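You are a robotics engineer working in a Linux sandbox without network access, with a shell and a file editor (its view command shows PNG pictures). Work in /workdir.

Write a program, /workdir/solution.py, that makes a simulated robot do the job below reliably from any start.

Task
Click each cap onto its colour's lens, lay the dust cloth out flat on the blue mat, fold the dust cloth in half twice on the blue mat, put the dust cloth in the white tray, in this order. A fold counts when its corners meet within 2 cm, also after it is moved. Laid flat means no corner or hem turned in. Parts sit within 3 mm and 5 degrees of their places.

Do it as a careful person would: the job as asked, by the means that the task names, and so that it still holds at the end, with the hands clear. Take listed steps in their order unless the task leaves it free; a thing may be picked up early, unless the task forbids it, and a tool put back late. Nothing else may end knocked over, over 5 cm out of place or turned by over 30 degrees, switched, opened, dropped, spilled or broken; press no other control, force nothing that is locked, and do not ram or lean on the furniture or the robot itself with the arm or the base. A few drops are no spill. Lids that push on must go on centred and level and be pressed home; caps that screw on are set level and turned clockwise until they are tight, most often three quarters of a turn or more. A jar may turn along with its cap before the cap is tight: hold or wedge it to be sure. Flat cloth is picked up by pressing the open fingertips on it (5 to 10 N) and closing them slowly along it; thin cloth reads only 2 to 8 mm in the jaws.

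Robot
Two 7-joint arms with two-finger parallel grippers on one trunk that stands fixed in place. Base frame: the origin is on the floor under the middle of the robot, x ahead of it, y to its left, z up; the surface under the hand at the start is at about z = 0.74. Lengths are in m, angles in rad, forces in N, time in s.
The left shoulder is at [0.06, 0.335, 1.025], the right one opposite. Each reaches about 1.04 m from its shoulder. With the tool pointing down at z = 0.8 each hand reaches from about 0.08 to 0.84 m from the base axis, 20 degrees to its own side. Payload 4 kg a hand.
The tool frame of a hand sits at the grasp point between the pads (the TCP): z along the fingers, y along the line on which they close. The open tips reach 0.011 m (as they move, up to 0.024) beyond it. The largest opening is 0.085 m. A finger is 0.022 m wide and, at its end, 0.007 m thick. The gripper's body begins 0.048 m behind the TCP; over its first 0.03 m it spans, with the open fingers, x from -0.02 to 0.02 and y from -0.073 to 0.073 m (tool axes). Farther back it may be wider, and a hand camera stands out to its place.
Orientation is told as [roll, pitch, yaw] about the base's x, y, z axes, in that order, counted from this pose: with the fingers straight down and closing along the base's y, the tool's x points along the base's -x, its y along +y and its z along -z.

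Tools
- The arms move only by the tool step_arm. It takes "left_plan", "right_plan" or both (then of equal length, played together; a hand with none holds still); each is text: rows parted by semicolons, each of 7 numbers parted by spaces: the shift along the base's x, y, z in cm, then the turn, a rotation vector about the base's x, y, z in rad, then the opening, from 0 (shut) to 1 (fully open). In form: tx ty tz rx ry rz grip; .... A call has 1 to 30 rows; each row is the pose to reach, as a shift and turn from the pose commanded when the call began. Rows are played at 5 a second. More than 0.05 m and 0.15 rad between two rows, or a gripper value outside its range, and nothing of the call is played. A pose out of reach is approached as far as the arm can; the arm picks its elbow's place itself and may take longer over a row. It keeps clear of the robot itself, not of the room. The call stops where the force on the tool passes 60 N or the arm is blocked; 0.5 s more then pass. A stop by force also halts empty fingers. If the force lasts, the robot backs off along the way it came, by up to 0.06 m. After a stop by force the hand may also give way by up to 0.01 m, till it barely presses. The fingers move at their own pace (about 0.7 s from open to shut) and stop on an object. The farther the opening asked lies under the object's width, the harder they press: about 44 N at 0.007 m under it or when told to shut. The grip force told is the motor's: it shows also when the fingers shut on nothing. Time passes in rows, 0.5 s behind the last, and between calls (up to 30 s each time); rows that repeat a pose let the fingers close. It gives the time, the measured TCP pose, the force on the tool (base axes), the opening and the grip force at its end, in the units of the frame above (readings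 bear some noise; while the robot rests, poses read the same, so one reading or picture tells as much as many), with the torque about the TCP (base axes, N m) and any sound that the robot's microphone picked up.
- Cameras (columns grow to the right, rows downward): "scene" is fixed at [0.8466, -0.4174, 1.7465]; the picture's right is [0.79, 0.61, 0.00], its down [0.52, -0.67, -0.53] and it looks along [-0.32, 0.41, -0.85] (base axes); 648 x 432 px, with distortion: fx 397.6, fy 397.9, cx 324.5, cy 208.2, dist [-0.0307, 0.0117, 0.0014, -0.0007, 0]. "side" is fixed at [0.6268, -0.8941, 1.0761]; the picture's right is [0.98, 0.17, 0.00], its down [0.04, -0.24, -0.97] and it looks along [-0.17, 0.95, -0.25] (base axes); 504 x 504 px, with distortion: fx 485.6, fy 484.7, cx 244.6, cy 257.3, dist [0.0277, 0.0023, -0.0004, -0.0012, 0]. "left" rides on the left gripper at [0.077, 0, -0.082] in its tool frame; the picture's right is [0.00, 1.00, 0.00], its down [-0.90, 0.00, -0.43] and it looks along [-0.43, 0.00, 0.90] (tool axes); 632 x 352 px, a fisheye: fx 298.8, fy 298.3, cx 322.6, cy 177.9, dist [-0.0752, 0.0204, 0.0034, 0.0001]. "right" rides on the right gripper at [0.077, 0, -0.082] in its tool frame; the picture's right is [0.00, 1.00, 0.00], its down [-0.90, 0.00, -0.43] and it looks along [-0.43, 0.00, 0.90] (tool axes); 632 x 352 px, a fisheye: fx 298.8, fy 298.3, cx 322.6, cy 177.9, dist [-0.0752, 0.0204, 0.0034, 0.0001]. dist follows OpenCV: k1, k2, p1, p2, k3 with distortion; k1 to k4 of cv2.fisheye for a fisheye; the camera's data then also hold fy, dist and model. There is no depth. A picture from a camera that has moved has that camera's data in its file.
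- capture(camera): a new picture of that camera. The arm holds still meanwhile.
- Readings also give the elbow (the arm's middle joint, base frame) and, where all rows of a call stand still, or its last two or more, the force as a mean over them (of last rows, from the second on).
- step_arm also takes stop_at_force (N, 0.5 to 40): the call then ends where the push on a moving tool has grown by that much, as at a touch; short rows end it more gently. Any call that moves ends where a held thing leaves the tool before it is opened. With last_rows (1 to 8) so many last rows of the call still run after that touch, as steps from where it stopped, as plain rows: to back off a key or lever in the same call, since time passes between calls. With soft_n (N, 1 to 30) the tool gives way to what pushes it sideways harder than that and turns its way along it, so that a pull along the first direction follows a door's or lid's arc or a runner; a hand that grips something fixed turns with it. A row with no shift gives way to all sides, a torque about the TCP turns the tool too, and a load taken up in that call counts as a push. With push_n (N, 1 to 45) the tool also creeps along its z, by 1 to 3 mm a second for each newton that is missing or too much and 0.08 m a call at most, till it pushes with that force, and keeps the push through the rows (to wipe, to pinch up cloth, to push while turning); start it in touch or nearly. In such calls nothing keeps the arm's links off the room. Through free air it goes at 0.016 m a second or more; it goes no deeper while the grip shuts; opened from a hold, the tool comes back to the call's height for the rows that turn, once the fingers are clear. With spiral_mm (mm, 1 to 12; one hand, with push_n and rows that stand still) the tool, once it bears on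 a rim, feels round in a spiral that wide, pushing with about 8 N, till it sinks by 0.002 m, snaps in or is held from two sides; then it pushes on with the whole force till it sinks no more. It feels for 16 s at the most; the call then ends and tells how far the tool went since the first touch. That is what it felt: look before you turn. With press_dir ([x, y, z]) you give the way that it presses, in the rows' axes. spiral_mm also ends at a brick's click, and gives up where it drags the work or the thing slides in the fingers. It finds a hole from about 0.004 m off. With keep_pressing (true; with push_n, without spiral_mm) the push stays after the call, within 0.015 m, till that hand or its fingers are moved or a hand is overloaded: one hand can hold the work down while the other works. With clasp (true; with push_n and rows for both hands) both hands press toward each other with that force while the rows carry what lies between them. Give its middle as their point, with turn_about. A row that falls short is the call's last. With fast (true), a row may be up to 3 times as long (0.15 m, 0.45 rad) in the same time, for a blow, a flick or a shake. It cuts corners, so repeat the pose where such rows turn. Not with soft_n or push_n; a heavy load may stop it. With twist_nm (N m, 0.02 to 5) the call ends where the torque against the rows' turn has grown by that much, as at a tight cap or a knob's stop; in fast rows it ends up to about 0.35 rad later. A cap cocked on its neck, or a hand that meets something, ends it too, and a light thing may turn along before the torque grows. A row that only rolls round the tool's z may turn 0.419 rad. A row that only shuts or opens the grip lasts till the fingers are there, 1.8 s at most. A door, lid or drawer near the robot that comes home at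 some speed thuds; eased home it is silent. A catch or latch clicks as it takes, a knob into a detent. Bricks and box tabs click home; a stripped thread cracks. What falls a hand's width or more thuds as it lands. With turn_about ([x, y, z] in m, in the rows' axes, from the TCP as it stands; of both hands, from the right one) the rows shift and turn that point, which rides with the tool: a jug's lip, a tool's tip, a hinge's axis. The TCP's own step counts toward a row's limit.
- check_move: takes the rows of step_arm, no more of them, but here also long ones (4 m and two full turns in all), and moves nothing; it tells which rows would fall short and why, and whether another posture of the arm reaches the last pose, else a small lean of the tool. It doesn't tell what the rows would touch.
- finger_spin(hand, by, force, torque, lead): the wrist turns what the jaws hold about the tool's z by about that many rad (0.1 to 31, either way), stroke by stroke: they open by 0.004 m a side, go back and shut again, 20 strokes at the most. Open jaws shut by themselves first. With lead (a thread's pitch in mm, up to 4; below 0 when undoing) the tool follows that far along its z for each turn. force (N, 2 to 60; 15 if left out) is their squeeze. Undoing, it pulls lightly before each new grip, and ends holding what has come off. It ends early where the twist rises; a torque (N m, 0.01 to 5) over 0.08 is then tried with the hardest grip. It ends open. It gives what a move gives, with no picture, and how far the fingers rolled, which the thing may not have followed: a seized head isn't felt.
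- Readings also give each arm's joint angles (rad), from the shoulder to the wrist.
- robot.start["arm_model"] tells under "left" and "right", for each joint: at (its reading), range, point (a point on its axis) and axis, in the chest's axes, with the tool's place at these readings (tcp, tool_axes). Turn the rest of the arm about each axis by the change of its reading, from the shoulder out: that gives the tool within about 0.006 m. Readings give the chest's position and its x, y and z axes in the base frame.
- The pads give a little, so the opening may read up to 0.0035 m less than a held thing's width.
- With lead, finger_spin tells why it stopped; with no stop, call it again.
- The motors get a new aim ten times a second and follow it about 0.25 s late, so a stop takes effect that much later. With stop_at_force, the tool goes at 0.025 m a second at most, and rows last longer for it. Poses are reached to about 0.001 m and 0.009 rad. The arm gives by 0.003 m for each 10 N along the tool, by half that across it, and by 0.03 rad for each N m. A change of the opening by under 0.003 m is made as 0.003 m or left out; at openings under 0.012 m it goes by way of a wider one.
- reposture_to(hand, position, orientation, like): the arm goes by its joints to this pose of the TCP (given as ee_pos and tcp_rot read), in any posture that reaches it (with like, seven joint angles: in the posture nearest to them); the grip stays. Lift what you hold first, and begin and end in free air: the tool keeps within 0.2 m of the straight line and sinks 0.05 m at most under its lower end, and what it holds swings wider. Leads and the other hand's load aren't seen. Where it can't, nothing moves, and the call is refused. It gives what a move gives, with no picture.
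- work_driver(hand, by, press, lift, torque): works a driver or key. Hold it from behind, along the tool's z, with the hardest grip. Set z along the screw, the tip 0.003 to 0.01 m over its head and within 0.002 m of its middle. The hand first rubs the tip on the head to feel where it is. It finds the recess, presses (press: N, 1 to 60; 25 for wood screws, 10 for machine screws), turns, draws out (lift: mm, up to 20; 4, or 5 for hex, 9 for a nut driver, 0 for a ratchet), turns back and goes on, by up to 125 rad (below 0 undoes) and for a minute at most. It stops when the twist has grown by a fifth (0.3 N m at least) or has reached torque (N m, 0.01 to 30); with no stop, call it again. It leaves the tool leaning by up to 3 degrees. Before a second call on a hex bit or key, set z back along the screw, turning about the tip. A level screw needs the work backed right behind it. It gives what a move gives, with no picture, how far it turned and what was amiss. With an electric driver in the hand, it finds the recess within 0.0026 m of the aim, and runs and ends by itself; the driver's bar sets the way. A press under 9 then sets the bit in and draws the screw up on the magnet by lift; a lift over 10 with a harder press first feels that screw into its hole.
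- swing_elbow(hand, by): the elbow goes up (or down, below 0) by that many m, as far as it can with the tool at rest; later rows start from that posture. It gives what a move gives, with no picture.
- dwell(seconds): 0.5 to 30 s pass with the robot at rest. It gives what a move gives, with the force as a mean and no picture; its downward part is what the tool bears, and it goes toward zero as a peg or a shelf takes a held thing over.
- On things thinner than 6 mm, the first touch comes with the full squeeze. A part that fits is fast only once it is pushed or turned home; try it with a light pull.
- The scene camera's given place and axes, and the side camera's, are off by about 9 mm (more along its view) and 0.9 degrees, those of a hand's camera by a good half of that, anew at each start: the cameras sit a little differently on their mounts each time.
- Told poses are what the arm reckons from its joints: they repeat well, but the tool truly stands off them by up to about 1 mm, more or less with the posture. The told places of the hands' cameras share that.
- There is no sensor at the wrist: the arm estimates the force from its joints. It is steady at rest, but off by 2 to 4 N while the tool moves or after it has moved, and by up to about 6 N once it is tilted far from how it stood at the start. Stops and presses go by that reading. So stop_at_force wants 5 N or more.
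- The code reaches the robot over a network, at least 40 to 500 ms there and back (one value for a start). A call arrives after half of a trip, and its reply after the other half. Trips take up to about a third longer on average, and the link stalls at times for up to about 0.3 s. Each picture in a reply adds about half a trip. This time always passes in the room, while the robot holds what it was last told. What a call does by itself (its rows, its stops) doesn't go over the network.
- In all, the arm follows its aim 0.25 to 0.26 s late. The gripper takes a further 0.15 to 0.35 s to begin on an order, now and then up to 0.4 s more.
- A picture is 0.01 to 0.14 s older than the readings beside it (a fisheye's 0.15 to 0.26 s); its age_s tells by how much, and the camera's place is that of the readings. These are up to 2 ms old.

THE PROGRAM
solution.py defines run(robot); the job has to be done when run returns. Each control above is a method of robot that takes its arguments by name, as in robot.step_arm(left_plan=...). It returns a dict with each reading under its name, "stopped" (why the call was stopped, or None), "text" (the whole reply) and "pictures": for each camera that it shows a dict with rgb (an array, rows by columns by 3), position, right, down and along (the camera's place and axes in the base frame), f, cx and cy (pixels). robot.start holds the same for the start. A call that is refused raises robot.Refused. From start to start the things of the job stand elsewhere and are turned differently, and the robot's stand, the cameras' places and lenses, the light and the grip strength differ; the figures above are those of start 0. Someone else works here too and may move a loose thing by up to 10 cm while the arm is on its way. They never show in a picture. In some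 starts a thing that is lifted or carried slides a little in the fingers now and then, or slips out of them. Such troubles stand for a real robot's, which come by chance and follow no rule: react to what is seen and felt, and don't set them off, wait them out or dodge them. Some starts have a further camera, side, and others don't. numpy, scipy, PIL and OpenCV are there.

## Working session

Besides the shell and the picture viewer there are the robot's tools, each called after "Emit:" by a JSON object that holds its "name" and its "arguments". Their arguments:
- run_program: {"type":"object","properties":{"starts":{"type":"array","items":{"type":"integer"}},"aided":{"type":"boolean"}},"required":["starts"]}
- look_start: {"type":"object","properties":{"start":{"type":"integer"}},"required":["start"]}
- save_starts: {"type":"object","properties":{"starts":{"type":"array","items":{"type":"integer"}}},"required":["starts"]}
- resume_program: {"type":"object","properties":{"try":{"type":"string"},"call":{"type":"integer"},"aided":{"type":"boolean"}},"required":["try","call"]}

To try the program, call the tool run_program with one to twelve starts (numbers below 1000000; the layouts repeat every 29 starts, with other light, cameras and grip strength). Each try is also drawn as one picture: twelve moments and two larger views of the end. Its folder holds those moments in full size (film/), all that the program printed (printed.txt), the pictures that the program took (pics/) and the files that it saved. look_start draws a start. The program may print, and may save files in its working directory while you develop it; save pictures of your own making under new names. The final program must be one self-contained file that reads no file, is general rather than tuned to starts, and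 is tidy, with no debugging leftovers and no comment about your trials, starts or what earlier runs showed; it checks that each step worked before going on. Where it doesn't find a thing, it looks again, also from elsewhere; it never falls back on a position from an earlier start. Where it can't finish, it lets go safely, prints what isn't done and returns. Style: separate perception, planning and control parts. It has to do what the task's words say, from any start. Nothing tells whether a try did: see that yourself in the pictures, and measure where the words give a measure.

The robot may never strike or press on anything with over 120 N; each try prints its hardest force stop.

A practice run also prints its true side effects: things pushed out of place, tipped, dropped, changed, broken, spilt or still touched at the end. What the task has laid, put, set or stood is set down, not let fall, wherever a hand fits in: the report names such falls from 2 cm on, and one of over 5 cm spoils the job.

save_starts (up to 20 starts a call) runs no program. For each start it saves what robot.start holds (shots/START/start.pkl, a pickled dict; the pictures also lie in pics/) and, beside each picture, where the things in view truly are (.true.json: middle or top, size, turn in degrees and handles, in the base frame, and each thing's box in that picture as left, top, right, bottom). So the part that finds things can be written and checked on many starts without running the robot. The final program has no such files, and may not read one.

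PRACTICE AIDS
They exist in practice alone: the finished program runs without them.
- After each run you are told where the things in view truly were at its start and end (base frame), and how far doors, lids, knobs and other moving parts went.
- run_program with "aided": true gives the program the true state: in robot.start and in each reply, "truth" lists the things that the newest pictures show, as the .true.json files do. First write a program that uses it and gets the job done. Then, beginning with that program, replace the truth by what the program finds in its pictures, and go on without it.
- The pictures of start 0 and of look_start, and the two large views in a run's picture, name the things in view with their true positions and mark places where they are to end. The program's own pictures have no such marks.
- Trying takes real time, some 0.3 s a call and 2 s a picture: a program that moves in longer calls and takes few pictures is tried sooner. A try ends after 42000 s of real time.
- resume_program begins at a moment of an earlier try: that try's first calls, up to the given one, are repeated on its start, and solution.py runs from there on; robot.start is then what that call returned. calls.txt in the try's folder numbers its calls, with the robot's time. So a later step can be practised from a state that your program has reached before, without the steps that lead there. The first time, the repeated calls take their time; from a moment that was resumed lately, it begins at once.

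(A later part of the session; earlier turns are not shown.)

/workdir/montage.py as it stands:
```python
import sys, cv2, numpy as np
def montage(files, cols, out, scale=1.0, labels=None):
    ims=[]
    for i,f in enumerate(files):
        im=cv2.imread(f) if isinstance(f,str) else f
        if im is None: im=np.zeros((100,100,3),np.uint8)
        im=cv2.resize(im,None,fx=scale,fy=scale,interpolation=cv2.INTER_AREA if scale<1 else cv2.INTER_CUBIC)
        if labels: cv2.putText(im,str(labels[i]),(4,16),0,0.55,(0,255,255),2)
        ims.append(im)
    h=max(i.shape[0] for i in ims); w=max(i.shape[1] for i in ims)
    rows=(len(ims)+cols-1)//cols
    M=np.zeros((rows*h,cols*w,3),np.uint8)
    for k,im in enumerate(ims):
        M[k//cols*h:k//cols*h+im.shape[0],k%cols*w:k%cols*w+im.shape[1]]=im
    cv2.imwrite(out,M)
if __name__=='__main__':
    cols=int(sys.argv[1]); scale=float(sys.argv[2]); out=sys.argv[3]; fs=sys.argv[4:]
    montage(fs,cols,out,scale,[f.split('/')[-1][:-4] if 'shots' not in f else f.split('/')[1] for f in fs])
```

Emit:
{"name": "run_program", "arguments": {"starts": [0,1,2,3,4,5,6,7,8,9,10,11], "aided": true}}

```text
start 0: the program ran to its end; ended at 14 s after 12 calls; force stops 0; side effects: none; picture: runs/040_start0/film.png
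truly, at the start (base frame, m): purple lens cap middle [0.678, -0.304, 0.746], turned -99.0 degrees; red lens cap middle [0.549, -0.31, 0.746], turned -93.0 degrees; yellow lens cap middle [0.474, -0.306, 0.746], turned -72.0 degrees; green lens cap middle [0.754, -0.298, 0.746], turned -80.0 degrees; blue lens cap middle [0.472, -0.378, 0.746], turned 99.0 degrees; dust cloth middle [0.632, 0.123, 0.751], its own corners [[0.472, -0.053, 0.743], [0.631, -0.012, 0.743], [0.796, 0.29, 0.761], [0.654, 0.249, 0.743]], 39% lying open; blue mat top [0.675, 0.09, 0.742], turned -90.0 degrees; white tray top [0.618, 0.49, 0.744], turned -83.0 degrees; chamber cover middle [0.58, -0.47, 0.757], turned -90.0 degrees; scrap tray middle [0.72, -0.47, 0.751], turned -90.0 degrees
truly, at the end (base frame, m): purple lens cap middle [0.678, -0.304, 0.746], turned -99.0 degrees; red lens cap middle [0.549, -0.31, 0.746], turned -93.0 degrees; yellow lens cap middle [0.474, -0.306, 0.746], turned -72.0 degrees; green lens cap middle [0.754, -0.298, 0.746], turned -80.0 degrees; blue lens cap middle [0.472, -0.378, 0.746], turned 99.0 degrees; dust cloth middle [0.632, 0.123, 0.751], its own corners [[0.472, -0.053, 0.743], [0.631, -0.012, 0.743], [0.796, 0.29, 0.761], [0.654, 0.249, 0.743]], 39% lying open; blue mat top [0.675, 0.09, 0.742], turned -90.0 degrees; white tray top [0.618, 0.49, 0.744], turned -83.0 degrees; white tray middle [0.618, 0.49, 0.755], turned -83.0 degrees; chamber cover middle [0.58, -0.47, 0.757], turned -90.0 degrees; scrap tray middle [0.72, -0.47, 0.751], turned -90.0 degrees; microscope leaflet middle [0.901, -0.39, 0.873], turned 90.0 degrees

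start 1: the program ran to its end; ended at 15 s after 12 calls; force stops 0; side effects: none; picture: runs/040_start1/film.png
truly, at the start (base frame, m): purple lens cap middle [0.628, -0.434, 0.746], turned 169.0 degrees; red lens cap middle [0.605, -0.488, 0.746], turned 172.0 degrees; yellow lens cap middle [0.453, -0.407, 0.746], turned 108.0 degrees; green lens cap middle [0.717, -0.48, 0.746], turned 87.0 degrees; blue lens cap middle [0.522, -0.451, 0.746], turned 7.0 degrees; dust cloth middle [0.711, -0.026, 0.751], its own corners [[0.548, -0.199, 0.743], [0.708, -0.161, 0.743], [0.881, 0.137, 0.761], [0.736, 0.1, 0.743]], 39% lying open; blue mat top [0.675, -0.06, 0.742], turned -90.0 degrees; white tray top [0.643, 0.329, 0.744], turned -85.0 degrees; chamber cover middle [0.58, -0.62, 0.757], turned -90.0 degrees
truly, at the end (base frame, m): purple lens cap middle [0.628, -0.434, 0.746], turned 169.0 degrees; red lens cap middle [0.605, -0.488, 0.746], turned 172.0 degrees; yellow lens cap middle [0.453, -0.407, 0.746], turned 108.0 degrees; green lens cap middle [0.717, -0.48, 0.746], turned 87.0 degrees; blue lens cap middle [0.522, -0.451, 0.746], turned 7.0 degrees; dust cloth middle [0.711, -0.026, 0.751], its own corners [[0.548, -0.199, 0.743], [0.708, -0.161, 0.743], [0.881, 0.137, 0.761], [0.736, 0.1, 0.743]], 39% lying open; blue mat top [0.675, -0.06, 0.742], turned -90.0 degrees; white tray top [0.643, 0.329, 0.744], turned -85.0 degrees; white tray middle [0.643, 0.329, 0.755], turned -85.0 degrees; chamber cover middle [0.58, -0.62, 0.757], turned -90.0 degrees; scrap tray middle [0.72, -0.62, 0.751], turned -90.0 degrees; microscope leaflet middle [0.901, -0.54, 0.873], turned 90.0 degrees
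  step 8s t=5.7 gap 0.281   r [0.5821, -0.4085, 0.9589] [0.002, -0.005, -0.944] F[-1.3, 1.4, -0.3] w0.0851 g0 | l [0.591, 0.1328, 0.9925] [0.003, 0.002, 1.11] F[-1.8, 1.8, -0.7] w0.0851 g0
     TEXT right hand out of reach, approached as far as the arm can: row 7 (row 7: joint 6, 7 at its end (1 is at the shoulder); short by 0.004 m and 0.105 rad)
  step 5s t=7.8 gap 0.339   r [0.5809, -0.4091, 0.9593] [0.002, -0.005, -0.953] F[-0.9, 1.8, -0.3] w0.0851 g0 | l [0.5916, 0.1376, 0.9921] [0.004, 0.003, 1.236] F[-1.7, 0.6, 0.5] w0.0851 g0
     TEXT right hand out of reach, approached as far as the arm can: row 1 (row 1: joint 6, 7 at its end (1 is at the shoulder); short by 0.002 m and 0.14 rad)

start 2: the program ran to its end; ended at 15 s after 12 calls; force stops 0; side effects: none; picture: runs/040_start2/film.png
truly, at the start (base frame, m): purple lens cap middle [0.605, -0.489, 0.746], turned 126.0 degrees; red lens cap middle [0.674, -0.447, 0.746], turned -110.0 degrees; yellow lens cap middle [0.461, -0.474, 0.746], turned 21.0 degrees; green lens cap middle [0.743, -0.454, 0.746], turned -83.0 degrees; blue lens cap middle [0.536, -0.446, 0.746], turned -97.0 degrees; dust cloth middle [0.643, -0.078, 0.751], its own corners [[0.497, -0.265, 0.743], [0.652, -0.212, 0.743], [0.798, 0.099, 0.763], [0.656, 0.049, 0.743]], 39% lying open; blue mat top [0.675, -0.06, 0.742], turned -90.0 degrees; white tray top [0.658, 0.339, 0.744], turned -93.0 degrees; chamber cover middle [0.58, -0.62, 0.757], turned -90.0 degrees
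truly, at the end (base frame, m): purple lens cap middle [0.605, -0.489, 0.746], turned 126.0 degrees; red lens cap middle [0.674, -0.447, 0.746], turned -110.0 degrees; yellow lens cap middle [0.461, -0.474, 0.746], turned 21.0 degrees; green lens cap middle [0.743, -0.454, 0.746], turned -83.0 degrees; blue lens cap middle [0.536, -0.446, 0.746], turned -97.0 degrees; dust cloth middle [0.643, -0.078, 0.751], its own corners [[0.497, -0.265, 0.743], [0.652, -0.212, 0.743], [0.798, 0.099, 0.763], [0.656, 0.049, 0.743]], 39% lying open; blue mat top [0.675, -0.06, 0.742], turned -90.0 degrees; white tray top [0.658, 0.339, 0.744], turned -93.0 degrees; white tray middle [0.658, 0.339, 0.755], turned -93.0 degrees; chamber cover middle [0.58, -0.62, 0.757], turned -90.0 degrees; scrap tray middle [0.72, -0.62, 0.751], turned -90.0 degrees; microscope leaflet middle [0.901, -0.54, 0.873], turned 90.0 degrees
  step 7s t=5.5 gap 0.281   r [0.5822, -0.4083, 0.9588] [0.0, -0.002, -0.949] F[0.3, -0.7, 1.7] w0.0851 g0 | l [0.591, 0.1329, 0.9928] [0.003, 0.0, 1.114] F[0.2, 0.9, 0.7] w0.0851 g0
     TEXT right hand out of reach, approached as far as the arm can: row 7 (row 7: joint 6, 7 at its end (1 is at the shoulder); short by 0.005 m and 0.105 rad)
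  step 5s t=7.4 gap 0.339   r [0.5813, -0.4089, 0.9592] [0.002, -0.002, -0.949] F[-0.2, -0.5, 0.2] w0.0851 g0 | l [0.5907, 0.1373, 0.9918] [0.004, 0.0, 1.239] F[0.9, -1.7, -1.8] w0.0851 g0
     TEXT right hand out of reach, approached as far as the arm can: row 1 (row 1: joint 6, 7 at its end (1 is at the shoulder); short by 0.002 m and 0.14 rad)

start 3: the program ran to its end; ended at 11 s after 12 calls; force stops 0; side effects: none; picture: runs/040_start3/film.png
truly, at the start (base frame, m): purple lens cap middle [0.68, -0.404, 0.746], turned -147.0 degrees; red lens cap middle [0.59, -0.352, 0.746], turned 109.0 degrees; yellow lens cap middle [0.658, -0.336, 0.746], turned -20.0 degrees; green lens cap middle [0.749, -0.363, 0.746], turned -108.0 degrees; blue lens cap middle [0.487, -0.395, 0.746], turned -19.0 degrees; dust cloth middle [0.631, 0.083, 0.751], its own corners [[0.51, -0.122, 0.743], [0.657, -0.049, 0.743], [0.758, 0.28, 0.761], [0.627, 0.211, 0.743]], 38% lying open; blue mat top [0.675, 0.04, 0.742], turned -90.0 degrees; white tray top [0.673, 0.436, 0.744], turned -91.0 degrees; chamber cover middle [0.58, -0.52, 0.757], turned -90.0 degrees; scrap tray middle [0.72, -0.52, 0.751], turned -90.0 degrees
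truly, at the end (base frame, m): purple lens cap middle [0.68, -0.404, 0.746], turned -147.0 degrees; red lens cap middle [0.59, -0.352, 0.746], turned 109.0 degrees; yellow lens cap middle [0.658, -0.336, 0.746], turned -20.0 degrees; green lens cap middle [0.749, -0.363, 0.746], turned -108.0 degrees; blue lens cap middle [0.487, -0.395, 0.746], turned -19.0 degrees; dust cloth middle [0.631, 0.083, 0.751], its own corners [[0.51, -0.122, 0.743], [0.657, -0.049, 0.743], [0.758, 0.28, 0.761], [0.627, 0.211, 0.743]], 38% lying open; blue mat top [0.675, 0.04, 0.742], turned -90.0 degrees; white tray top [0.673, 0.436, 0.744], turned -91.0 degrees; chamber cover middle [0.58, -0.52, 0.757], turned -90.0 degrees; white tray middle [0.673, 0.436, 0.755], turned -91.0 degrees; scrap tray middle [0.72, -0.52, 0.751], turned -90.0 degrees; microscope leaflet middle [0.901, -0.44, 0.873], turned 90.0 degrees
  step 6s t=4.3 gap 0.281   r [0.5768, -0.3117, 0.9613] [0.003, -0.006, -0.792] F[0.8, -1.8, -0.6] w0.0853 g0 | l [0.5833, 0.2405, 0.9907] [0.005, -0.002, 0.988] F[0.5, -1.1, -1.0] w0.0853 g0
     TEXT right hand out of reach, approached as far as the arm can: row 6 (row 6: joint 6, 7 at its end (1 is at the shoulder); short by 0.006 m and 0.14 rad)
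  step 4s t=5.6 gap 0.350   r [0.5766, -0.3125, 0.9605] [0.004, -0.004, -0.801] F[0.2, -0.5, -0.3] w0.0853 g0 | l [0.5849, 0.245, 0.9912] [0.005, -0.002, 1.115] F[-0.3, 0.0, 0.5] w0.0853 g0
     TEXT right hand out of reach, approached as far as the arm can: row 1 (row 1: joint 6, 7 at its end (1 is at the shoulder); short by 0.002 m and 0.14 rad)
  step 7s t=10.2 gap 0.386   r [0.5916, -0.334, 0.9533] [-0.004, -0.004, 0.747] F[-0.3, -0.8, -0.5] w0.0853 g0 | l [0.5921, 0.3375, 0.9833] [0.005, 0.0, -0.746] F[0.9, -1.4, -1.2] w0.0853 g0
     TEXT left hand out of reach, approached as far as the arm can: row 15 (row 15: joint 6, 7 at its end (1 is at the shoulder); short by 0.009 m and 0.157 rad)

start 4: the program ran to its end; ended at 14 s after 12 calls; force stops 0; side effects: none; picture: runs/040_start4/film.png
truly, at the start (base frame, m): purple lens cap middle [0.671, -0.426, 0.746], turned -11.0 degrees; red lens cap middle [0.643, -0.478, 0.746], turned -110.0 degrees; yellow lens cap middle [0.497, -0.482, 0.746], turned 124.0 degrees; green lens cap middle [0.738, -0.486, 0.746], turned -13.0 degrees; blue lens cap middle [0.562, -0.482, 0.746], turned -177.0 degrees; dust cloth middle [0.682, -0.032, 0.751], its own corners [[0.506, -0.194, 0.743], [0.668, -0.167, 0.743], [0.862, 0.118, 0.761], [0.715, 0.091, 0.743]], 39% lying open; blue mat top [0.675, -0.06, 0.742], turned -90.0 degrees; white tray top [0.59, 0.328, 0.744], turned -94.0 degrees; chamber cover middle [0.58, -0.62, 0.757], turned -90.0 degrees; scrap tray middle [0.72, -0.62, 0.751], turned -90.0 degrees
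truly, at the end (base frame, m): purple lens cap middle [0.671, -0.426, 0.746], turned -11.0 degrees; red lens cap middle [0.643, -0.478, 0.746], turned -110.0 degrees; yellow lens cap middle [0.497, -0.482, 0.746], turned 124.0 degrees; green lens cap middle [0.738, -0.486, 0.746], turned -13.0 degrees; blue lens cap middle [0.562, -0.482, 0.746], turned -177.0 degrees; dust cloth middle [0.682, -0.032, 0.751], its own corners [[0.506, -0.194, 0.743], [0.668, -0.167, 0.743], [0.862, 0.118, 0.761], [0.715, 0.091, 0.743]], 39% lying open; blue mat top [0.675, -0.06, 0.742], turned -90.0 degrees; white tray top [0.59, 0.328, 0.744], turned -94.0 degrees; white tray middle [0.59, 0.328, 0.755], turned -94.0 degrees; chamber cover middle [0.58, -0.62, 0.757], turned -90.0 degrees; scrap tray middle [0.72, -0.62, 0.751], turned -90.0 degrees; microscope leaflet middle [0.901, -0.54, 0.873], turned 90.0 degrees
  step 7s t=6.4 gap 0.281   r [0.5814, -0.4087, 0.9589] [0.0, 0.003, -0.946] F[-0.2, 0.2, 0.6] w0.0853 g0 | l [0.5912, 0.1334, 0.9921] [0.002, 0.002, 1.105] F[-0.7, 1.4, 0.4] w0.0853 g0
     TEXT right hand out of reach, approached as far as the arm can: row 7 (row 7: joint 6, 7 at its end (1 is at the shoulder); short by 0.005 m and 0.105 rad)
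  step 4s t=7.9 gap 0.340   r [0.5804, -0.4092, 0.9591] [0.0, -0.007, -0.955] F[-0.5, 0.7, 0.8] w0.0853 g0 | l [0.5915, 0.1384, 0.9912] [0.002, 0.002, 1.236] F[-0.7, 0.0, 0.4] w0.0853 g0
     TEXT right hand out of reach, approached as far as the arm can: row 1 (row 1: joint 6, 7 at its end (1 is at the shoulder); short by 0.002 m and 0.14 rad)

start 5: the program ran to its end; ended at 10 s after 12 calls; force stops 0; side effects: none; picture: runs/040_start5/film.png
truly, at the start (base frame, m): purple lens cap middle [0.689, -0.5, 0.746], turned -97.0 degrees; red lens cap middle [0.638, -0.474, 0.746], turned -36.0 degrees; yellow lens cap middle [0.476, -0.456, 0.746], turned 136.0 degrees; green lens cap middle [0.747, -0.465, 0.746], turned 13.0 degrees; blue lens cap middle [0.55, -0.464, 0.746], turned -94.0 degrees; dust cloth middle [0.68, -0.08, 0.751], its own corners [[0.527, -0.262, 0.743], [0.684, -0.214, 0.743], [0.839, 0.092, 0.763], [0.696, 0.047, 0.743]], 39% lying open; blue mat top [0.675, -0.06, 0.742], turned -90.0 degrees; white tray top [0.597, 0.33, 0.744], turned -93.0 degrees; chamber cover middle [0.58, -0.62, 0.757], turned -90.0 degrees; scrap tray middle [0.72, -0.62, 0.751], turned -90.0 degrees; white tray middle [0.597, 0.33, 0.755], turned -93.0 degrees
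truly, at the end (base frame, m): purple lens cap middle [0.689, -0.5, 0.746], turned -97.0 degrees; red lens cap middle [0.638, -0.474, 0.746], turned -36.0 degrees; yellow lens cap middle [0.476, -0.456, 0.746], turned 136.0 degrees; green lens cap middle [0.747, -0.465, 0.746], turned 13.0 degrees; blue lens cap middle [0.55, -0.464, 0.746], turned -94.0 degrees; dust cloth middle [0.68, -0.08, 0.751], its own corners [[0.527, -0.262, 0.743], [0.684, -0.214, 0.743], [0.839, 0.092, 0.763], [0.696, 0.047, 0.743]], 39% lying open; blue mat top [0.675, -0.06, 0.742], turned -90.0 degrees; white tray top [0.597, 0.33, 0.744], turned -93.0 degrees; white tray middle [0.597, 0.33, 0.755], turned -93.0 degrees; chamber cover middle [0.58, -0.62, 0.757], turned -90.0 degrees; scrap tray middle [0.72, -0.62, 0.751], turned -90.0 degrees; microscope leaflet middle [0.901, -0.54, 0.873], turned 90.0 degrees
  step 7s t=4.1 gap 0.281   r [0.5822, -0.4083, 0.9587] [0.003, -0.005, -0.951] F[0.4, -0.6, -0.8] w0.0853 g0 | l [0.5912, 0.1321, 0.9928] [0.0, -0.005, 1.108] F[1.5, 0.7, -0.4] w0.0853 g0
     TEXT right hand out of reach, approached as far as the arm can: row 7 (row 7: joint 6, 7 at its end (1 is at the shoulder); short by 0.005 m and 0.105 rad)
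  step 3s t=5.1 gap 0.338   r [0.5804, -0.4087, 0.9588] [0.003, -0.005, -0.951] F[1.1, -0.5, -0.8] w0.0853 g0 | l [0.5922, 0.1375, 0.9925] [-0.002, -0.005, 1.232] F[0.8, 0.0, -1.0] w0.0853 g0
     TEXT right hand out of reach, approached as far as the arm can: row 1 (row 1: joint 6, 7 at its end (1 is at the shoulder); short by 0.002 m and 0.14 rad)

start 6: the program ran to its end; ended at 16 s after 12 calls; force stops 0; side effects: none; picture: runs/040_start6/film.png
truly, at the start (base frame, m): purple lens cap middle [0.639, -0.476, 0.746], turned -38.0 degrees; red lens cap middle [0.642, -0.535, 0.746], turned 106.0 degrees; yellow lens cap middle [0.476, -0.527, 0.746], turned -172.0 degrees; green lens cap middle [0.753, -0.498, 0.746], turned -91.0 degrees; blue lens cap middle [0.537, -0.498, 0.746], turned -89.0 degrees; dust cloth middle [0.678, -0.07, 0.751], its own corners [[0.54, -0.264, 0.743], [0.694, -0.205, 0.743], [0.821, 0.115, 0.762], [0.683, 0.057, 0.743]], 39% lying open; blue mat top [0.675, -0.11, 0.742], turned -90.0 degrees; white tray top [0.72, 0.288, 0.744], turned -89.0 degrees; chamber cover middle [0.58, -0.67, 0.757], turned -90.0 degrees; scrap tray middle [0.72, -0.67, 0.751], turned -90.0 degrees
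truly, at the end (base frame, m): purple lens cap middle [0.639, -0.476, 0.746], turned -38.0 degrees; red lens cap middle [0.642, -0.535, 0.746], turned 106.0 degrees; yellow lens cap middle [0.476, -0.527, 0.746], turned -172.0 degrees; green lens cap middle [0.753, -0.498, 0.746], turned -91.0 degrees; blue lens cap middle [0.537, -0.498, 0.746], turned -89.0 degrees; dust cloth middle [0.678, -0.07, 0.751], its own corners [[0.54, -0.264, 0.743], [0.694, -0.205, 0.743], [0.821, 0.115, 0.762], [0.683, 0.057, 0.743]], 39% lying open; blue mat top [0.675, -0.11, 0.742], turned -90.0 degrees; white tray top [0.72, 0.288, 0.744], turned -89.0 degrees; chamber cover middle [0.58, -0.67, 0.757], turned -90.0 degrees; white tray middle [0.72, 0.288, 0.755], turned -89.0 degrees; scrap tray middle [0.72, -0.67, 0.751], turned -90.0 degrees; microscope leaflet middle [0.901, -0.59, 0.873], turned 90.0 degrees
  step 8s t=6.9 gap 0.281   r [0.5831, -0.4572, 0.9574] [0.004, -0.002, -1.004] F[1.3, -1.0, 0.2] w0.0851 g0 | l [0.5913, 0.0832, 0.993] [0.003, -0.002, 1.11] F[-0.6, 1.3, 0.5] w0.0851 g0
     TEXT right hand out of reach, approached as far as the arm can: row 7 (row 7: joint 6, 7 at its end (1 is at the shoulder); short by 0.002 m and 0.052 rad)
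  step 5s t=9.3 gap 0.337   r [0.5822, -0.4567, 0.9573] [0.004, -0.002, -1.004] F[2.1, -0.1, -0.4] w0.0851 g0 | l [0.592, 0.088, 0.9919] [0.004, -0.004, 1.236] F[0.5, 0.8, -0.3] w0.0851 g0
     TEXT right hand out of reach, approached as far as the arm can: row 1 (row 1: joint 6, 7 at its end (1 is at the shoulder); short by 0.002 m and 0.122 rad)

start 7: the program ran to its end; ended at 12 s after 12 calls; force stops 0; side effects: none; picture: runs/040_start7/film.png
truly, at the start (base frame, m): purple lens cap middle [0.68, -0.535, 0.746], turned -69.0 degrees; red lens cap middle [0.608, -0.531, 0.746], turned 180.0 degrees; yellow lens cap middle [0.454, -0.494, 0.746], turned 151.0 degrees; green lens cap middle [0.766, -0.503, 0.746], turned -88.0 degrees; blue lens cap middle [0.524, -0.535, 0.746], turned -81.0 degrees; dust cloth middle [0.64, -0.094, 0.751], its own corners [[0.561, -0.318, 0.743], [0.692, -0.219, 0.743], [0.725, 0.125, 0.762], [0.61, 0.031, 0.743]], 39% lying open; blue mat top [0.675, -0.11, 0.742], turned -90.0 degrees; white tray top [0.675, 0.291, 0.744], turned -87.0 degrees; chamber cover middle [0.58, -0.67, 0.757], turned -90.0 degrees; scrap tray middle [0.72, -0.67, 0.751], turned -90.0 degrees
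truly, at the end (base frame, m): purple lens cap middle [0.68, -0.535, 0.746], turned -69.0 degrees; red lens cap middle [0.608, -0.531, 0.746], turned 180.0 degrees; yellow lens cap middle [0.454, -0.494, 0.746], turned 151.0 degrees; green lens cap middle [0.766, -0.503, 0.746], turned -88.0 degrees; blue lens cap middle [0.524, -0.535, 0.746], turned -81.0 degrees; dust cloth middle [0.64, -0.094, 0.751], its own corners [[0.561, -0.318, 0.743], [0.692, -0.219, 0.743], [0.725, 0.125, 0.762], [0.61, 0.031, 0.743]], 39% lying open; blue mat top [0.675, -0.11, 0.742], turned -90.0 degrees; white tray top [0.675, 0.291, 0.744], turned -87.0 degrees; white tray middle [0.675, 0.291, 0.755], turned -87.0 degrees; chamber cover middle [0.58, -0.67, 0.757], turned -90.0 degrees; scrap tray middle [0.72, -0.67, 0.751], turned -90.0 degrees; microscope leaflet middle [0.901, -0.59, 0.873], turned 90.0 degrees
  step 8s t=5.8 gap 0.281   r [0.5836, -0.4563, 0.9575] [0.001, 0.0, -1.002] F[0.2, -1.6, -0.3] w0.0853 g0 | l [0.5919, 0.0832, 0.9922] [0.002, 0.003, 1.107] F[0.6, 0.3, -0.7] w0.0853 g0
     TEXT right hand out of reach, approached as far as the arm can: row 7 (row 7: joint 6, 7 at its end (1 is at the shoulder); short by 0.003 m and 0.052 rad)
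  step 4s t=6.8 gap 0.337   r [0.5825, -0.4566, 0.9571] [0.002, 0.0, -1.003] F[0.1, -0.9, -1.3] w0.0853 g0 | l [0.5916, 0.0881, 0.9919] [0.002, 0.004, 1.236] F[-0.2, -0.4, 0.1] w0.0853 g0
     TEXT right hand out of reach, approached as far as the arm can: row 1 (row 1: joint 6, 7 at its end (1 is at the shoulder); short by 0.002 m and 0.122 rad)

start 8: the program ran to its end; ended at 14 s after 12 calls; force stops 0; side effects: none; picture: runs/040_start8/film.png
truly, at the start (base frame, m): purple lens cap middle [0.692, -0.31, 0.746], turned 9.0 degrees; red lens cap middle [0.477, -0.403, 0.746], turned -41.0 degrees; yellow lens cap middle [0.51, -0.294, 0.746], turned -5.0 degrees; green lens cap middle [0.762, -0.327, 0.746], turned 72.0 degrees; blue lens cap middle [0.573, -0.312, 0.746], turned -97.0 degrees; dust cloth middle [0.673, 0.112, 0.751], its own corners [[0.528, -0.075, 0.743], [0.683, -0.023, 0.743], [0.826, 0.291, 0.76], [0.685, 0.24, 0.743]], 39% lying open; blue mat top [0.675, 0.09, 0.742], turned -90.0 degrees; white tray top [0.592, 0.49, 0.744], turned -88.0 degrees; chamber cover middle [0.58, -0.47, 0.757], turned -90.0 degrees; ceramic reflector middle [0.6, -0.97, 0.755], turned -90.0 degrees
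truly, at the end (base frame, m): purple lens cap middle [0.692, -0.31, 0.746], turned 9.0 degrees; red lens cap middle [0.477, -0.403, 0.746], turned -41.0 degrees; yellow lens cap middle [0.51, -0.294, 0.746], turned -5.0 degrees; green lens cap middle [0.762, -0.327, 0.746], turned 72.0 degrees; blue lens cap middle [0.573, -0.312, 0.746], turned -97.0 degrees; dust cloth middle [0.673, 0.112, 0.751], its own corners [[0.528, -0.075, 0.743], [0.683, -0.023, 0.743], [0.826, 0.291, 0.76], [0.685, 0.24, 0.743]], 39% lying open; blue mat top [0.675, 0.09, 0.742], turned -90.0 degrees; white tray top [0.592, 0.49, 0.744], turned -88.0 degrees; white tray middle [0.592, 0.49, 0.755], turned -88.0 degrees; chamber cover middle [0.58, -0.47, 0.757], turned -90.0 degrees; scrap tray middle [0.72, -0.47, 0.751], turned -90.0 degrees; microscope leaflet middle [0.901, -0.39, 0.873], turned 90.0 degrees
  step 10s t=6.8 gap 0.281   r [0.5751, -0.2638, 0.962] [-0.004, 0.002, -0.691] F[2.4, 0.1, -0.8] w0.0852 g0 | l [0.5761, 0.3001, 0.9892] [0.0, 0.0, 0.876] F[0.8, 0.6, 0.2] w0.0852 g0
     TEXT right hand out of reach, approached as far as the arm can: row 5 (row 5: joint 6, 7 at its end (1 is at the shoulder); short by 0.004 m and 0.105 rad)
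  step 4s t=8.1 gap 0.360   r [0.5746, -0.2643, 0.9619] [0.003, -0.005, -0.693] F[2.5, 0.3, -0.5] w0.0852 g0 | l [0.5778, 0.3027, 0.9893] [0.0, 0.0, 1.002] F[1.0, 0.1, 1.1] w0.0852 g0
     TEXT right hand out of reach, approached as far as the arm can: row 1 (row 1: joint 6, 7 at its end (1 is at the shoulder); short by 0.002 m and 0.122 rad)
  step 8s t=13.1 gap 0.405   r [0.5892, -0.2823, 0.9549] [0.0, -0.002, 0.637] F[1.1, -1.6, -0.4] w0.0852 g0 | l [0.5893, 0.3835, 0.9832] [0.002, 0.002, -0.655] F[0.3, 1.2, 2.1] w0.0852 g0
     TEXT left hand out of reach, approached as far as the arm can: row 13 (row 13: joint 6, 7 at its end (1 is at the shoulder); short by 0.006 m and 0.105 rad)

start 9: the program ran to its end; ended at 14 s after 12 calls; force stops 0; side effects: none; picture: runs/040_start9/film.png
truly, at the start (base frame, m): purple lens cap middle [0.485, -0.581, 0.746], turned -110.0 degrees; red lens cap middle [0.679, -0.479, 0.746], turned 103.0 degrees; yellow lens cap middle [0.658, -0.418, 0.746], turned -49.0 degrees; green lens cap middle [0.75, -0.443, 0.746], turned 30.0 degrees; blue lens cap middle [0.543, -0.479, 0.746], turned -11.0 degrees; dust cloth middle [0.638, -0.034, 0.751], its own corners [[0.515, -0.236, 0.743], [0.662, -0.167, 0.743], [0.77, 0.16, 0.762], [0.636, 0.094, 0.743]], 39% lying open; blue mat top [0.675, -0.06, 0.742], turned -90.0 degrees; white tray top [0.581, 0.329, 0.744], turned -91.0 degrees; chamber cover middle [0.58, -0.62, 0.757], turned -90.0 degrees; scrap tray middle [0.72, -0.62, 0.751], turned -90.0 degrees
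truly, at the end (base frame, m): purple lens cap middle [0.485, -0.581, 0.746], turned -110.0 degrees; red lens cap middle [0.679, -0.479, 0.746], turned 103.0 degrees; yellow lens cap middle [0.658, -0.418, 0.746], turned -49.0 degrees; green lens cap middle [0.75, -0.443, 0.746], turned 30.0 degrees; blue lens cap middle [0.543, -0.479, 0.746], turned -11.0 degrees; dust cloth middle [0.638, -0.034, 0.751], its own corners [[0.515, -0.236, 0.743], [0.662, -0.167, 0.743], [0.77, 0.16, 0.762], [0.636, 0.094, 0.743]], 39% lying open; blue mat top [0.675, -0.06, 0.742], turned -90.0 degrees; white tray top [0.581, 0.329, 0.744], turned -91.0 degrees; white tray middle [0.581, 0.329, 0.755], turned -91.0 degrees; chamber cover middle [0.58, -0.62, 0.757], turned -90.0 degrees; scrap tray middle [0.72, -0.62, 0.751], turned -90.0 degrees; microscope leaflet middle [0.901, -0.54, 0.873], turned 90.0 degrees
  step 8s t=5.9 gap 0.281   r [0.5816, -0.4089, 0.9586] [-0.002, 0.0, -0.948] F[-0.4, 0.4, -0.4] w0.0853 g0 | l [0.5913, 0.134, 0.9931] [-0.002, 0.003, 1.108] F[-0.7, 0.9, -0.1] w0.0853 g0
     TEXT right hand out of reach, approached as far as the arm can: row 7 (row 7: joint 6, 7 at its end (1 is at the shoulder); short by 0.005 m and 0.105 rad)
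  step 5s t=7.8 gap 0.341   r [0.5805, -0.4084, 0.9578] [0.007, -0.002, -0.956] F[0.3, 1.5, 0.9] w0.0853 g0 | l [0.5916, 0.1386, 0.9929] [0.0, 0.004, 1.234] F[0.3, 0.4, -1.3] w0.0853 g0
     TEXT right hand out of reach, approached as far as the arm can: row 1 (row 1: joint 6, 7 at its end (1 is at the shoulder); short by 0.002 m and 0.14 rad)

start 10: the program ran to its end; ended at 11 s after 12 calls; force stops 0; side effects: none; picture: runs/040_start10/film.png
truly, at the start (base frame, m): purple lens cap middle [0.492, -0.493, 0.746], turned 87.0 degrees; red lens cap middle [0.463, -0.393, 0.746], turned 129.0 degrees; yellow lens cap middle [0.538, -0.421, 0.746], turned -98.0 degrees; green lens cap middle [0.746, -0.416, 0.746], turned -86.0 degrees; blue lens cap middle [0.662, -0.394, 0.746], turned -164.0 degrees; dust cloth middle [0.634, 0.02, 0.751], its own corners [[0.554, -0.204, 0.743], [0.687, -0.106, 0.743], [0.722, 0.237, 0.761], [0.605, 0.144, 0.743]], 39% lying open; blue mat top [0.675, -0.01, 0.742], turned -90.0 degrees; white tray top [0.602, 0.39, 0.744], turned -89.0 degrees; chamber cover middle [0.58, -0.57, 0.757], turned -90.0 degrees; scrap tray middle [0.72, -0.57, 0.751], turned -90.0 degrees
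truly, at the end (base frame, m): purple lens cap middle [0.492, -0.493, 0.746], turned 87.0 degrees; red lens cap middle [0.463, -0.393, 0.746], turned 129.0 degrees; yellow lens cap middle [0.538, -0.421, 0.746], turned -98.0 degrees; green lens cap middle [0.746, -0.416, 0.746], turned -86.0 degrees; blue lens cap middle [0.662, -0.394, 0.746], turned -164.0 degrees; dust cloth middle [0.634, 0.02, 0.751], its own corners [[0.554, -0.204, 0.743], [0.687, -0.106, 0.743], [0.722, 0.237, 0.761], [0.605, 0.144, 0.743]], 39% lying open; blue mat top [0.675, -0.01, 0.742], turned -90.0 degrees; white tray top [0.602, 0.39, 0.744], turned -89.0 degrees; white tray middle [0.602, 0.39, 0.755], turned -89.0 degrees; chamber cover middle [0.58, -0.57, 0.757], turned -90.0 degrees; scrap tray middle [0.72, -0.57, 0.751], turned -90.0 degrees; microscope leaflet middle [0.901, -0.49, 0.873], turned 90.0 degrees
  step 7s t=5.6 gap 0.281   r [0.58, -0.3597, 0.9596] [0.0, 0.002, -0.869] F[-2.3, -2.3, -0.2] w0.0851 g0 | l [0.5836, 0.1916, 0.9909] [0.002, 0.003, 0.991] F[-1.2, -1.7, 0.3] w0.0851 g0
     TEXT right hand out of reach, approached as far as the arm can: row 6 (row 6: joint 6, 7 at its end (1 is at the shoulder); short by 0.003 m and 0.052 rad)
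  step 4s t=6.6 gap 0.349   r [0.5792, -0.3605, 0.9596] [0.0, 0.0, -0.88] F[-2.2, -2.5, 0.4] w0.0851 g0 | l [0.5852, 0.1953, 0.9908] [0.002, 0.002, 1.126] F[-2.1, -1.5, -0.7] w0.0851 g0
     TEXT right hand out of reach, approached as far as the arm can: row 1 (row 1: joint 6, 7 at its end (1 is at the shoulder); short by 0.002 m and 0.122 rad)
  step 7s t=11.2 gap 0.383   r [0.5924, -0.3833, 0.9535] [0.002, -0.005, 0.721] F[-2.6, -2.3, 0.1] w0.0851 g0 | l [0.5934, 0.2923, 0.9833] [0.002, -0.004, -0.818] F[-0.7, -0.5, -0.3] w0.0851 g0
     TEXT left hand out of reach, approached as far as the arm can: row 15 (row 15: joint 6, 7 at its end (1 is at the shoulder); short by 0.005 m and 0.087 rad)

start 11: the program ran to its end; ended at 9 s after 12 calls; force stops 0; side effects: none; picture: runs/040_start11/film.png
truly, at the start (base frame, m): purple lens cap middle [0.668, -0.382, 0.746], turned -58.0 degrees; red lens cap middle [0.583, -0.361, 0.746], turned -135.0 degrees; yellow lens cap middle [0.457, -0.303, 0.746], turned 86.0 degrees; green lens cap middle [0.515, -0.344, 0.746], turned 5.0 degrees; blue lens cap middle [0.478, -0.424, 0.746], turned -132.0 degrees; dust cloth middle [0.643, 0.032, 0.751], its own corners [[0.534, -0.18, 0.743], [0.676, -0.097, 0.743], [0.76, 0.236, 0.761], [0.631, 0.159, 0.743]], 38% lying open; blue mat top [0.675, 0.04, 0.742], turned -90.0 degrees; white tray top [0.603, 0.418, 0.744], turned -91.0 degrees; chamber cover middle [0.58, -0.52, 0.757], turned -90.0 degrees; scrap tray middle [0.72, -0.52, 0.751], turned -90.0 degrees; white tray middle [0.603, 0.418, 0.755], turned -91.0 degrees
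truly, at the end (base frame, m): purple lens cap middle [0.668, -0.382, 0.746], turned -58.0 degrees; red lens cap middle [0.583, -0.361, 0.746], turned -135.0 degrees; yellow lens cap middle [0.457, -0.303, 0.746], turned 86.0 degrees; green lens cap middle [0.515, -0.344, 0.746], turned 5.0 degrees; blue lens cap middle [0.478, -0.424, 0.746], turned -132.0 degrees; dust cloth middle [0.643, 0.032, 0.751], its own corners [[0.534, -0.18, 0.743], [0.676, -0.097, 0.743], [0.76, 0.236, 0.761], [0.631, 0.159, 0.743]], 38% lying open; blue mat top [0.675, 0.04, 0.742], turned -90.0 degrees; white tray top [0.603, 0.418, 0.744], turned -91.0 degrees; white tray middle [0.603, 0.418, 0.755], turned -91.0 degrees; chamber cover middle [0.58, -0.52, 0.757], turned -90.0 degrees; scrap tray middle [0.72, -0.52, 0.751], turned -90.0 degrees; microscope leaflet middle [0.901, -0.44, 0.873], turned 90.0 degrees
  step 6s t=3.7 gap 0.281   r [0.577, -0.311, 0.9604] [0.002, -0.001, -0.792] F[1.4, 0.5, -0.6] w0.0851 g0 | l [0.5844, 0.2405, 0.9912] [0.002, 0.004, 0.998] F[-0.1, 1.0, -1.2] w0.0851 g0
     TEXT right hand out of reach, approached as far as the arm can: row 6 (row 6: joint 6, 7 at its end (1 is at the shoulder); short by 0.006 m and 0.14 rad)
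  step 3s t=4.8 gap 0.350   r [0.5763, -0.3129, 0.9608] [0.004, 0.0, -0.792] F[1.3, 0.2, -0.9] w0.0851 g0 | l [0.5838, 0.2449, 0.9908] [0.002, 0.005, 1.115] F[1.0, 0.2, -0.7] w0.0851 g0
     TEXT right hand out of reach, approached as far as the arm can: row 1 (row 1: joint 6, 7 at its end (1 is at the shoulder); short by 0.002 m and 0.14 rad)
  step 6s t=9.1 gap 0.388   r [0.5922, -0.3337, 0.9544] [0.0, 0.0, 0.744] F[1.1, 0.2, -0.9] w0.0851 g0 | l [0.5929, 0.3376, 0.9827] [0.002, -0.005, -0.74] F[1.0, -0.2, -0.4] w0.0851 g0
     TEXT left hand out of reach, approached as far as the arm can: row 15 (row 15: joint 6, 7 at its end (1 is at the shoulder); short by 0.009 m and 0.157 rad)
```

```bash
cd /workdir; ls runs | tail -12 | tr '\n' ' '; python3 -c "
import cv2,glob
from montage import montage
fs=sorted(glob.glob('runs/040*/pics/*.png')); print(fs)
montage([cv2.imread(f) for f in fs[-8:]],2,'v/m1.png',0.8)"
```

```text
040_start0 040_start1 040_start10 040_start11 040_start2 040_start3 040_start4 040_start5 040_start6 040_start7 040_start8 040_start9 ['runs/040_start0/pics/000_left.png', 'runs/040_start0/pics/000_right.png', 'runs/040_start0/pics/000_scene.png', 'runs/040_start0/pics/000_side.png', 'runs/040_start0/pics/002_right.png', 'runs/040_start0/pics/003_left.png', 'runs/040_start0/pics/006_right.png', 'runs/040_start0/pics/007_left.png', 'runs/040_start0/pics/009_right.png', 'runs/040_start0/pics/010_left.png', 'runs/040_start0/pics/013_right.png', 'runs/040_start0/pics/014_left.png', 'runs/040_start1/pics/000_left.png', 'runs/040_start1/pics/000_right.png', 'runs/040_start1/pics/000_scene.png', 'runs/040_start1/pics/000_side.png', 'runs/040_start1/pics/002_right.png', 'runs/040_start1/pics/003_left.png', 'runs/040_start1/pics/006_right.png', 'runs/040_start1/pics/007_left.png',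 'runs/040_start1/pics/009_right.png', 'runs/040_start1/pics/010_left.png', 'runs/040_start1/pics/013_right.png', 'runs/040_start1/pics/014_left.png', 'runs/040_start10/pics/000_left.png', 'runs/040_start10/pics/000_right.png', 'runs/040_start10/pics/000_scene.png', 'runs/040_start10/pics/000_side.png', 'runs/040_start10/pics/002_right.png', 'runs/040_start10/pics/003_left.png', 'runs/040_start10/pics/006_right.png', 'runs/040_start10/pics/007_left.png', 'runs/040_start10/pics/009_right.png', 'runs/040_start10/pics/010_left.png', 'runs/040_start10/pics/013_right.png', 'runs/040_start10/pics/014_left.png', 'runs/040_start11/pics/000_left.png', 'runs/040_start11/pics/000_right.png', 'runs/040_start11/pics/000_scene.png', 'runs/040_start11/pics/000_side.png', 'runs/040_start11/pics/002_right.png', 'runs/040_start11/pics/003_left.png', 'runs/040_start11/pics/005_right.png', 'runs/040_start11/pics/006_left.png', 'runs/040_start11/pics/008_right.png', 'runs/040_start11/pics/009_left.png', 'runs/040_start11/pics/012_right.png', 'runs/040_start11/pics/013_left.png', 'runs/040_start2/pics/000_left.png', 'runs/040_start2/pics/000_right.png', 'runs/040_start2/pics/000_scene.png', 'runs/040_start2/pics/000_side.png', 'runs/040_start2/pics/002_right.png', 'runs/040_start2/pics/003_left.png', 'runs/040_start2/pics/006_right.png', 'runs/040_start2/pics/007_left.png', 'runs/040_start2/pics/009_right.png', 'runs/040_start2/pics/010_left.png', 'runs/040_start2/pics/013_right.png', 'runs/040_start2/pics/014_left.png', 'runs/040_start3/pics/000_left.png', 'runs/040_start3/pics/000_right.png', 'runs/040_start3/pics/000_scene.png', 'runs/040_start3/pics/000_side.png', 'runs/040_start3/pics/002_right.png', 'runs/040_start3/pics/003_left.png', 'runs/040_start3/pics/005_right.png', 'runs/040_start3/pics/006_left.png',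 'runs/040_start3/pics/009_right.png', 'runs/040_start3/pics/010_left.png', 'runs/040_start3/pics/012_right.png', 'runs/040_start3/pics/013_left.png', 'runs/040_start4/pics/000_left.png', 'runs/040_start4/pics/000_right.png', 'runs/040_start4/pics/000_scene.png', 'runs/040_start4/pics/000_side.png', 'runs/040_start4/pics/002_right.png', 'runs/040_start4/pics/003_left.png', 'runs/040_start4/pics/006_right.png', 'runs/040_start4/pics/007_left.png', 'runs/040_start4/pics/009_right.png', 'runs/040_start4/pics/010_left.png', 'runs/040_start4/pics/013_right.png', 'runs/040_start4/pics/014_left.png', 'runs/040_start5/pics/000_left.png', 'runs/040_start5/pics/000_right.png', 'runs/040_start5/pics/000_scene.png', 'runs/040_start5/pics/000_side.png', 'runs/040_start5/pics/002_right.png', 'runs/040_start5/pics/003_left.png', 'runs/040_start5/pics/005_right.png', 'runs/040_start5/pics/006_left.png', 'runs/040_start5/pics/009_right.png', 'runs/040_start5/pics/010_left.png', 'runs/040_start5/pics/013_right.png', 'runs/040_start5/pics/014_left.png', 'runs/040_start6/pics/000_left.png', 'runs/040_start6/pics/000_right.png', 'runs/040_start6/pics/000_scene.png', 'runs/040_start6/pics/000_side.png', 'runs/040_start6/pics/002_right.png', 'runs/040_start6/pics/003_left.png', 'runs/040_start6/pics/006_right.png', 'runs/040_start6/pics/007_left.png', 'runs/040_start6/pics/009_right.png', 'runs/040_start6/pics/010_left.png', 'runs/040_start6/pics/013_right.png', 'runs/040_start6/pics/014_left.png', 'runs/040_start7/pics/000_left.png', 'runs/040_start7/pics/000_right.png', 'runs/040_start7/pics/000_scene.png', 'runs/040_start7/pics/000_side.png', 'runs/040_start7/pics/002_right.png', 'runs/040_start7/pics/003_left.png', 'runs/040_start7/pics/006_right.png', 'runs/040_start7/pics/007_left.png',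 'runs/040_start7/pics/009_right.png', 'runs/040_start7/pics/010_left.png', 'runs/040_start7/pics/013_right.png', 'runs/040_start7/pics/014_left.png', 'runs/040_start8/pics/000_left.png', 'runs/040_start8/pics/000_right.png', 'runs/040_start8/pics/000_scene.png', 'runs/040_start8/pics/000_side.png', 'runs/040_start8/pics/002_right.png', 'runs/040_start8/pics/003_left.png', 'runs/040_start8/pics/006_right.png', 'runs/040_start8/pics/007_left.png', 'runs/040_start8/pics/009_right.png', 'runs/040_start8/pics/010_left.png', 'runs/040_start8/pics/013_right.png', 'runs/040_start8/pics/014_left.png', 'runs/040_start9/pics/000_left.png', 'runs/040_start9/pics/000_right.png', 'runs/040_start9/pics/000_scene.png', 'runs/040_start9/pics/000_side.png', 'runs/040_start9/pics/002_right.png', 'runs/040_start9/pics/003_left.png', 'runs/040_start9/pics/006_right.png', 'runs/040_start9/pics/007_left.png', 'runs/040_start9/pics/009_right.png', 'runs/040_start9/pics/010_left.png', 'runs/040_start9/pics/013_right.png', 'runs/040_start9/pics/014_left.png']
```

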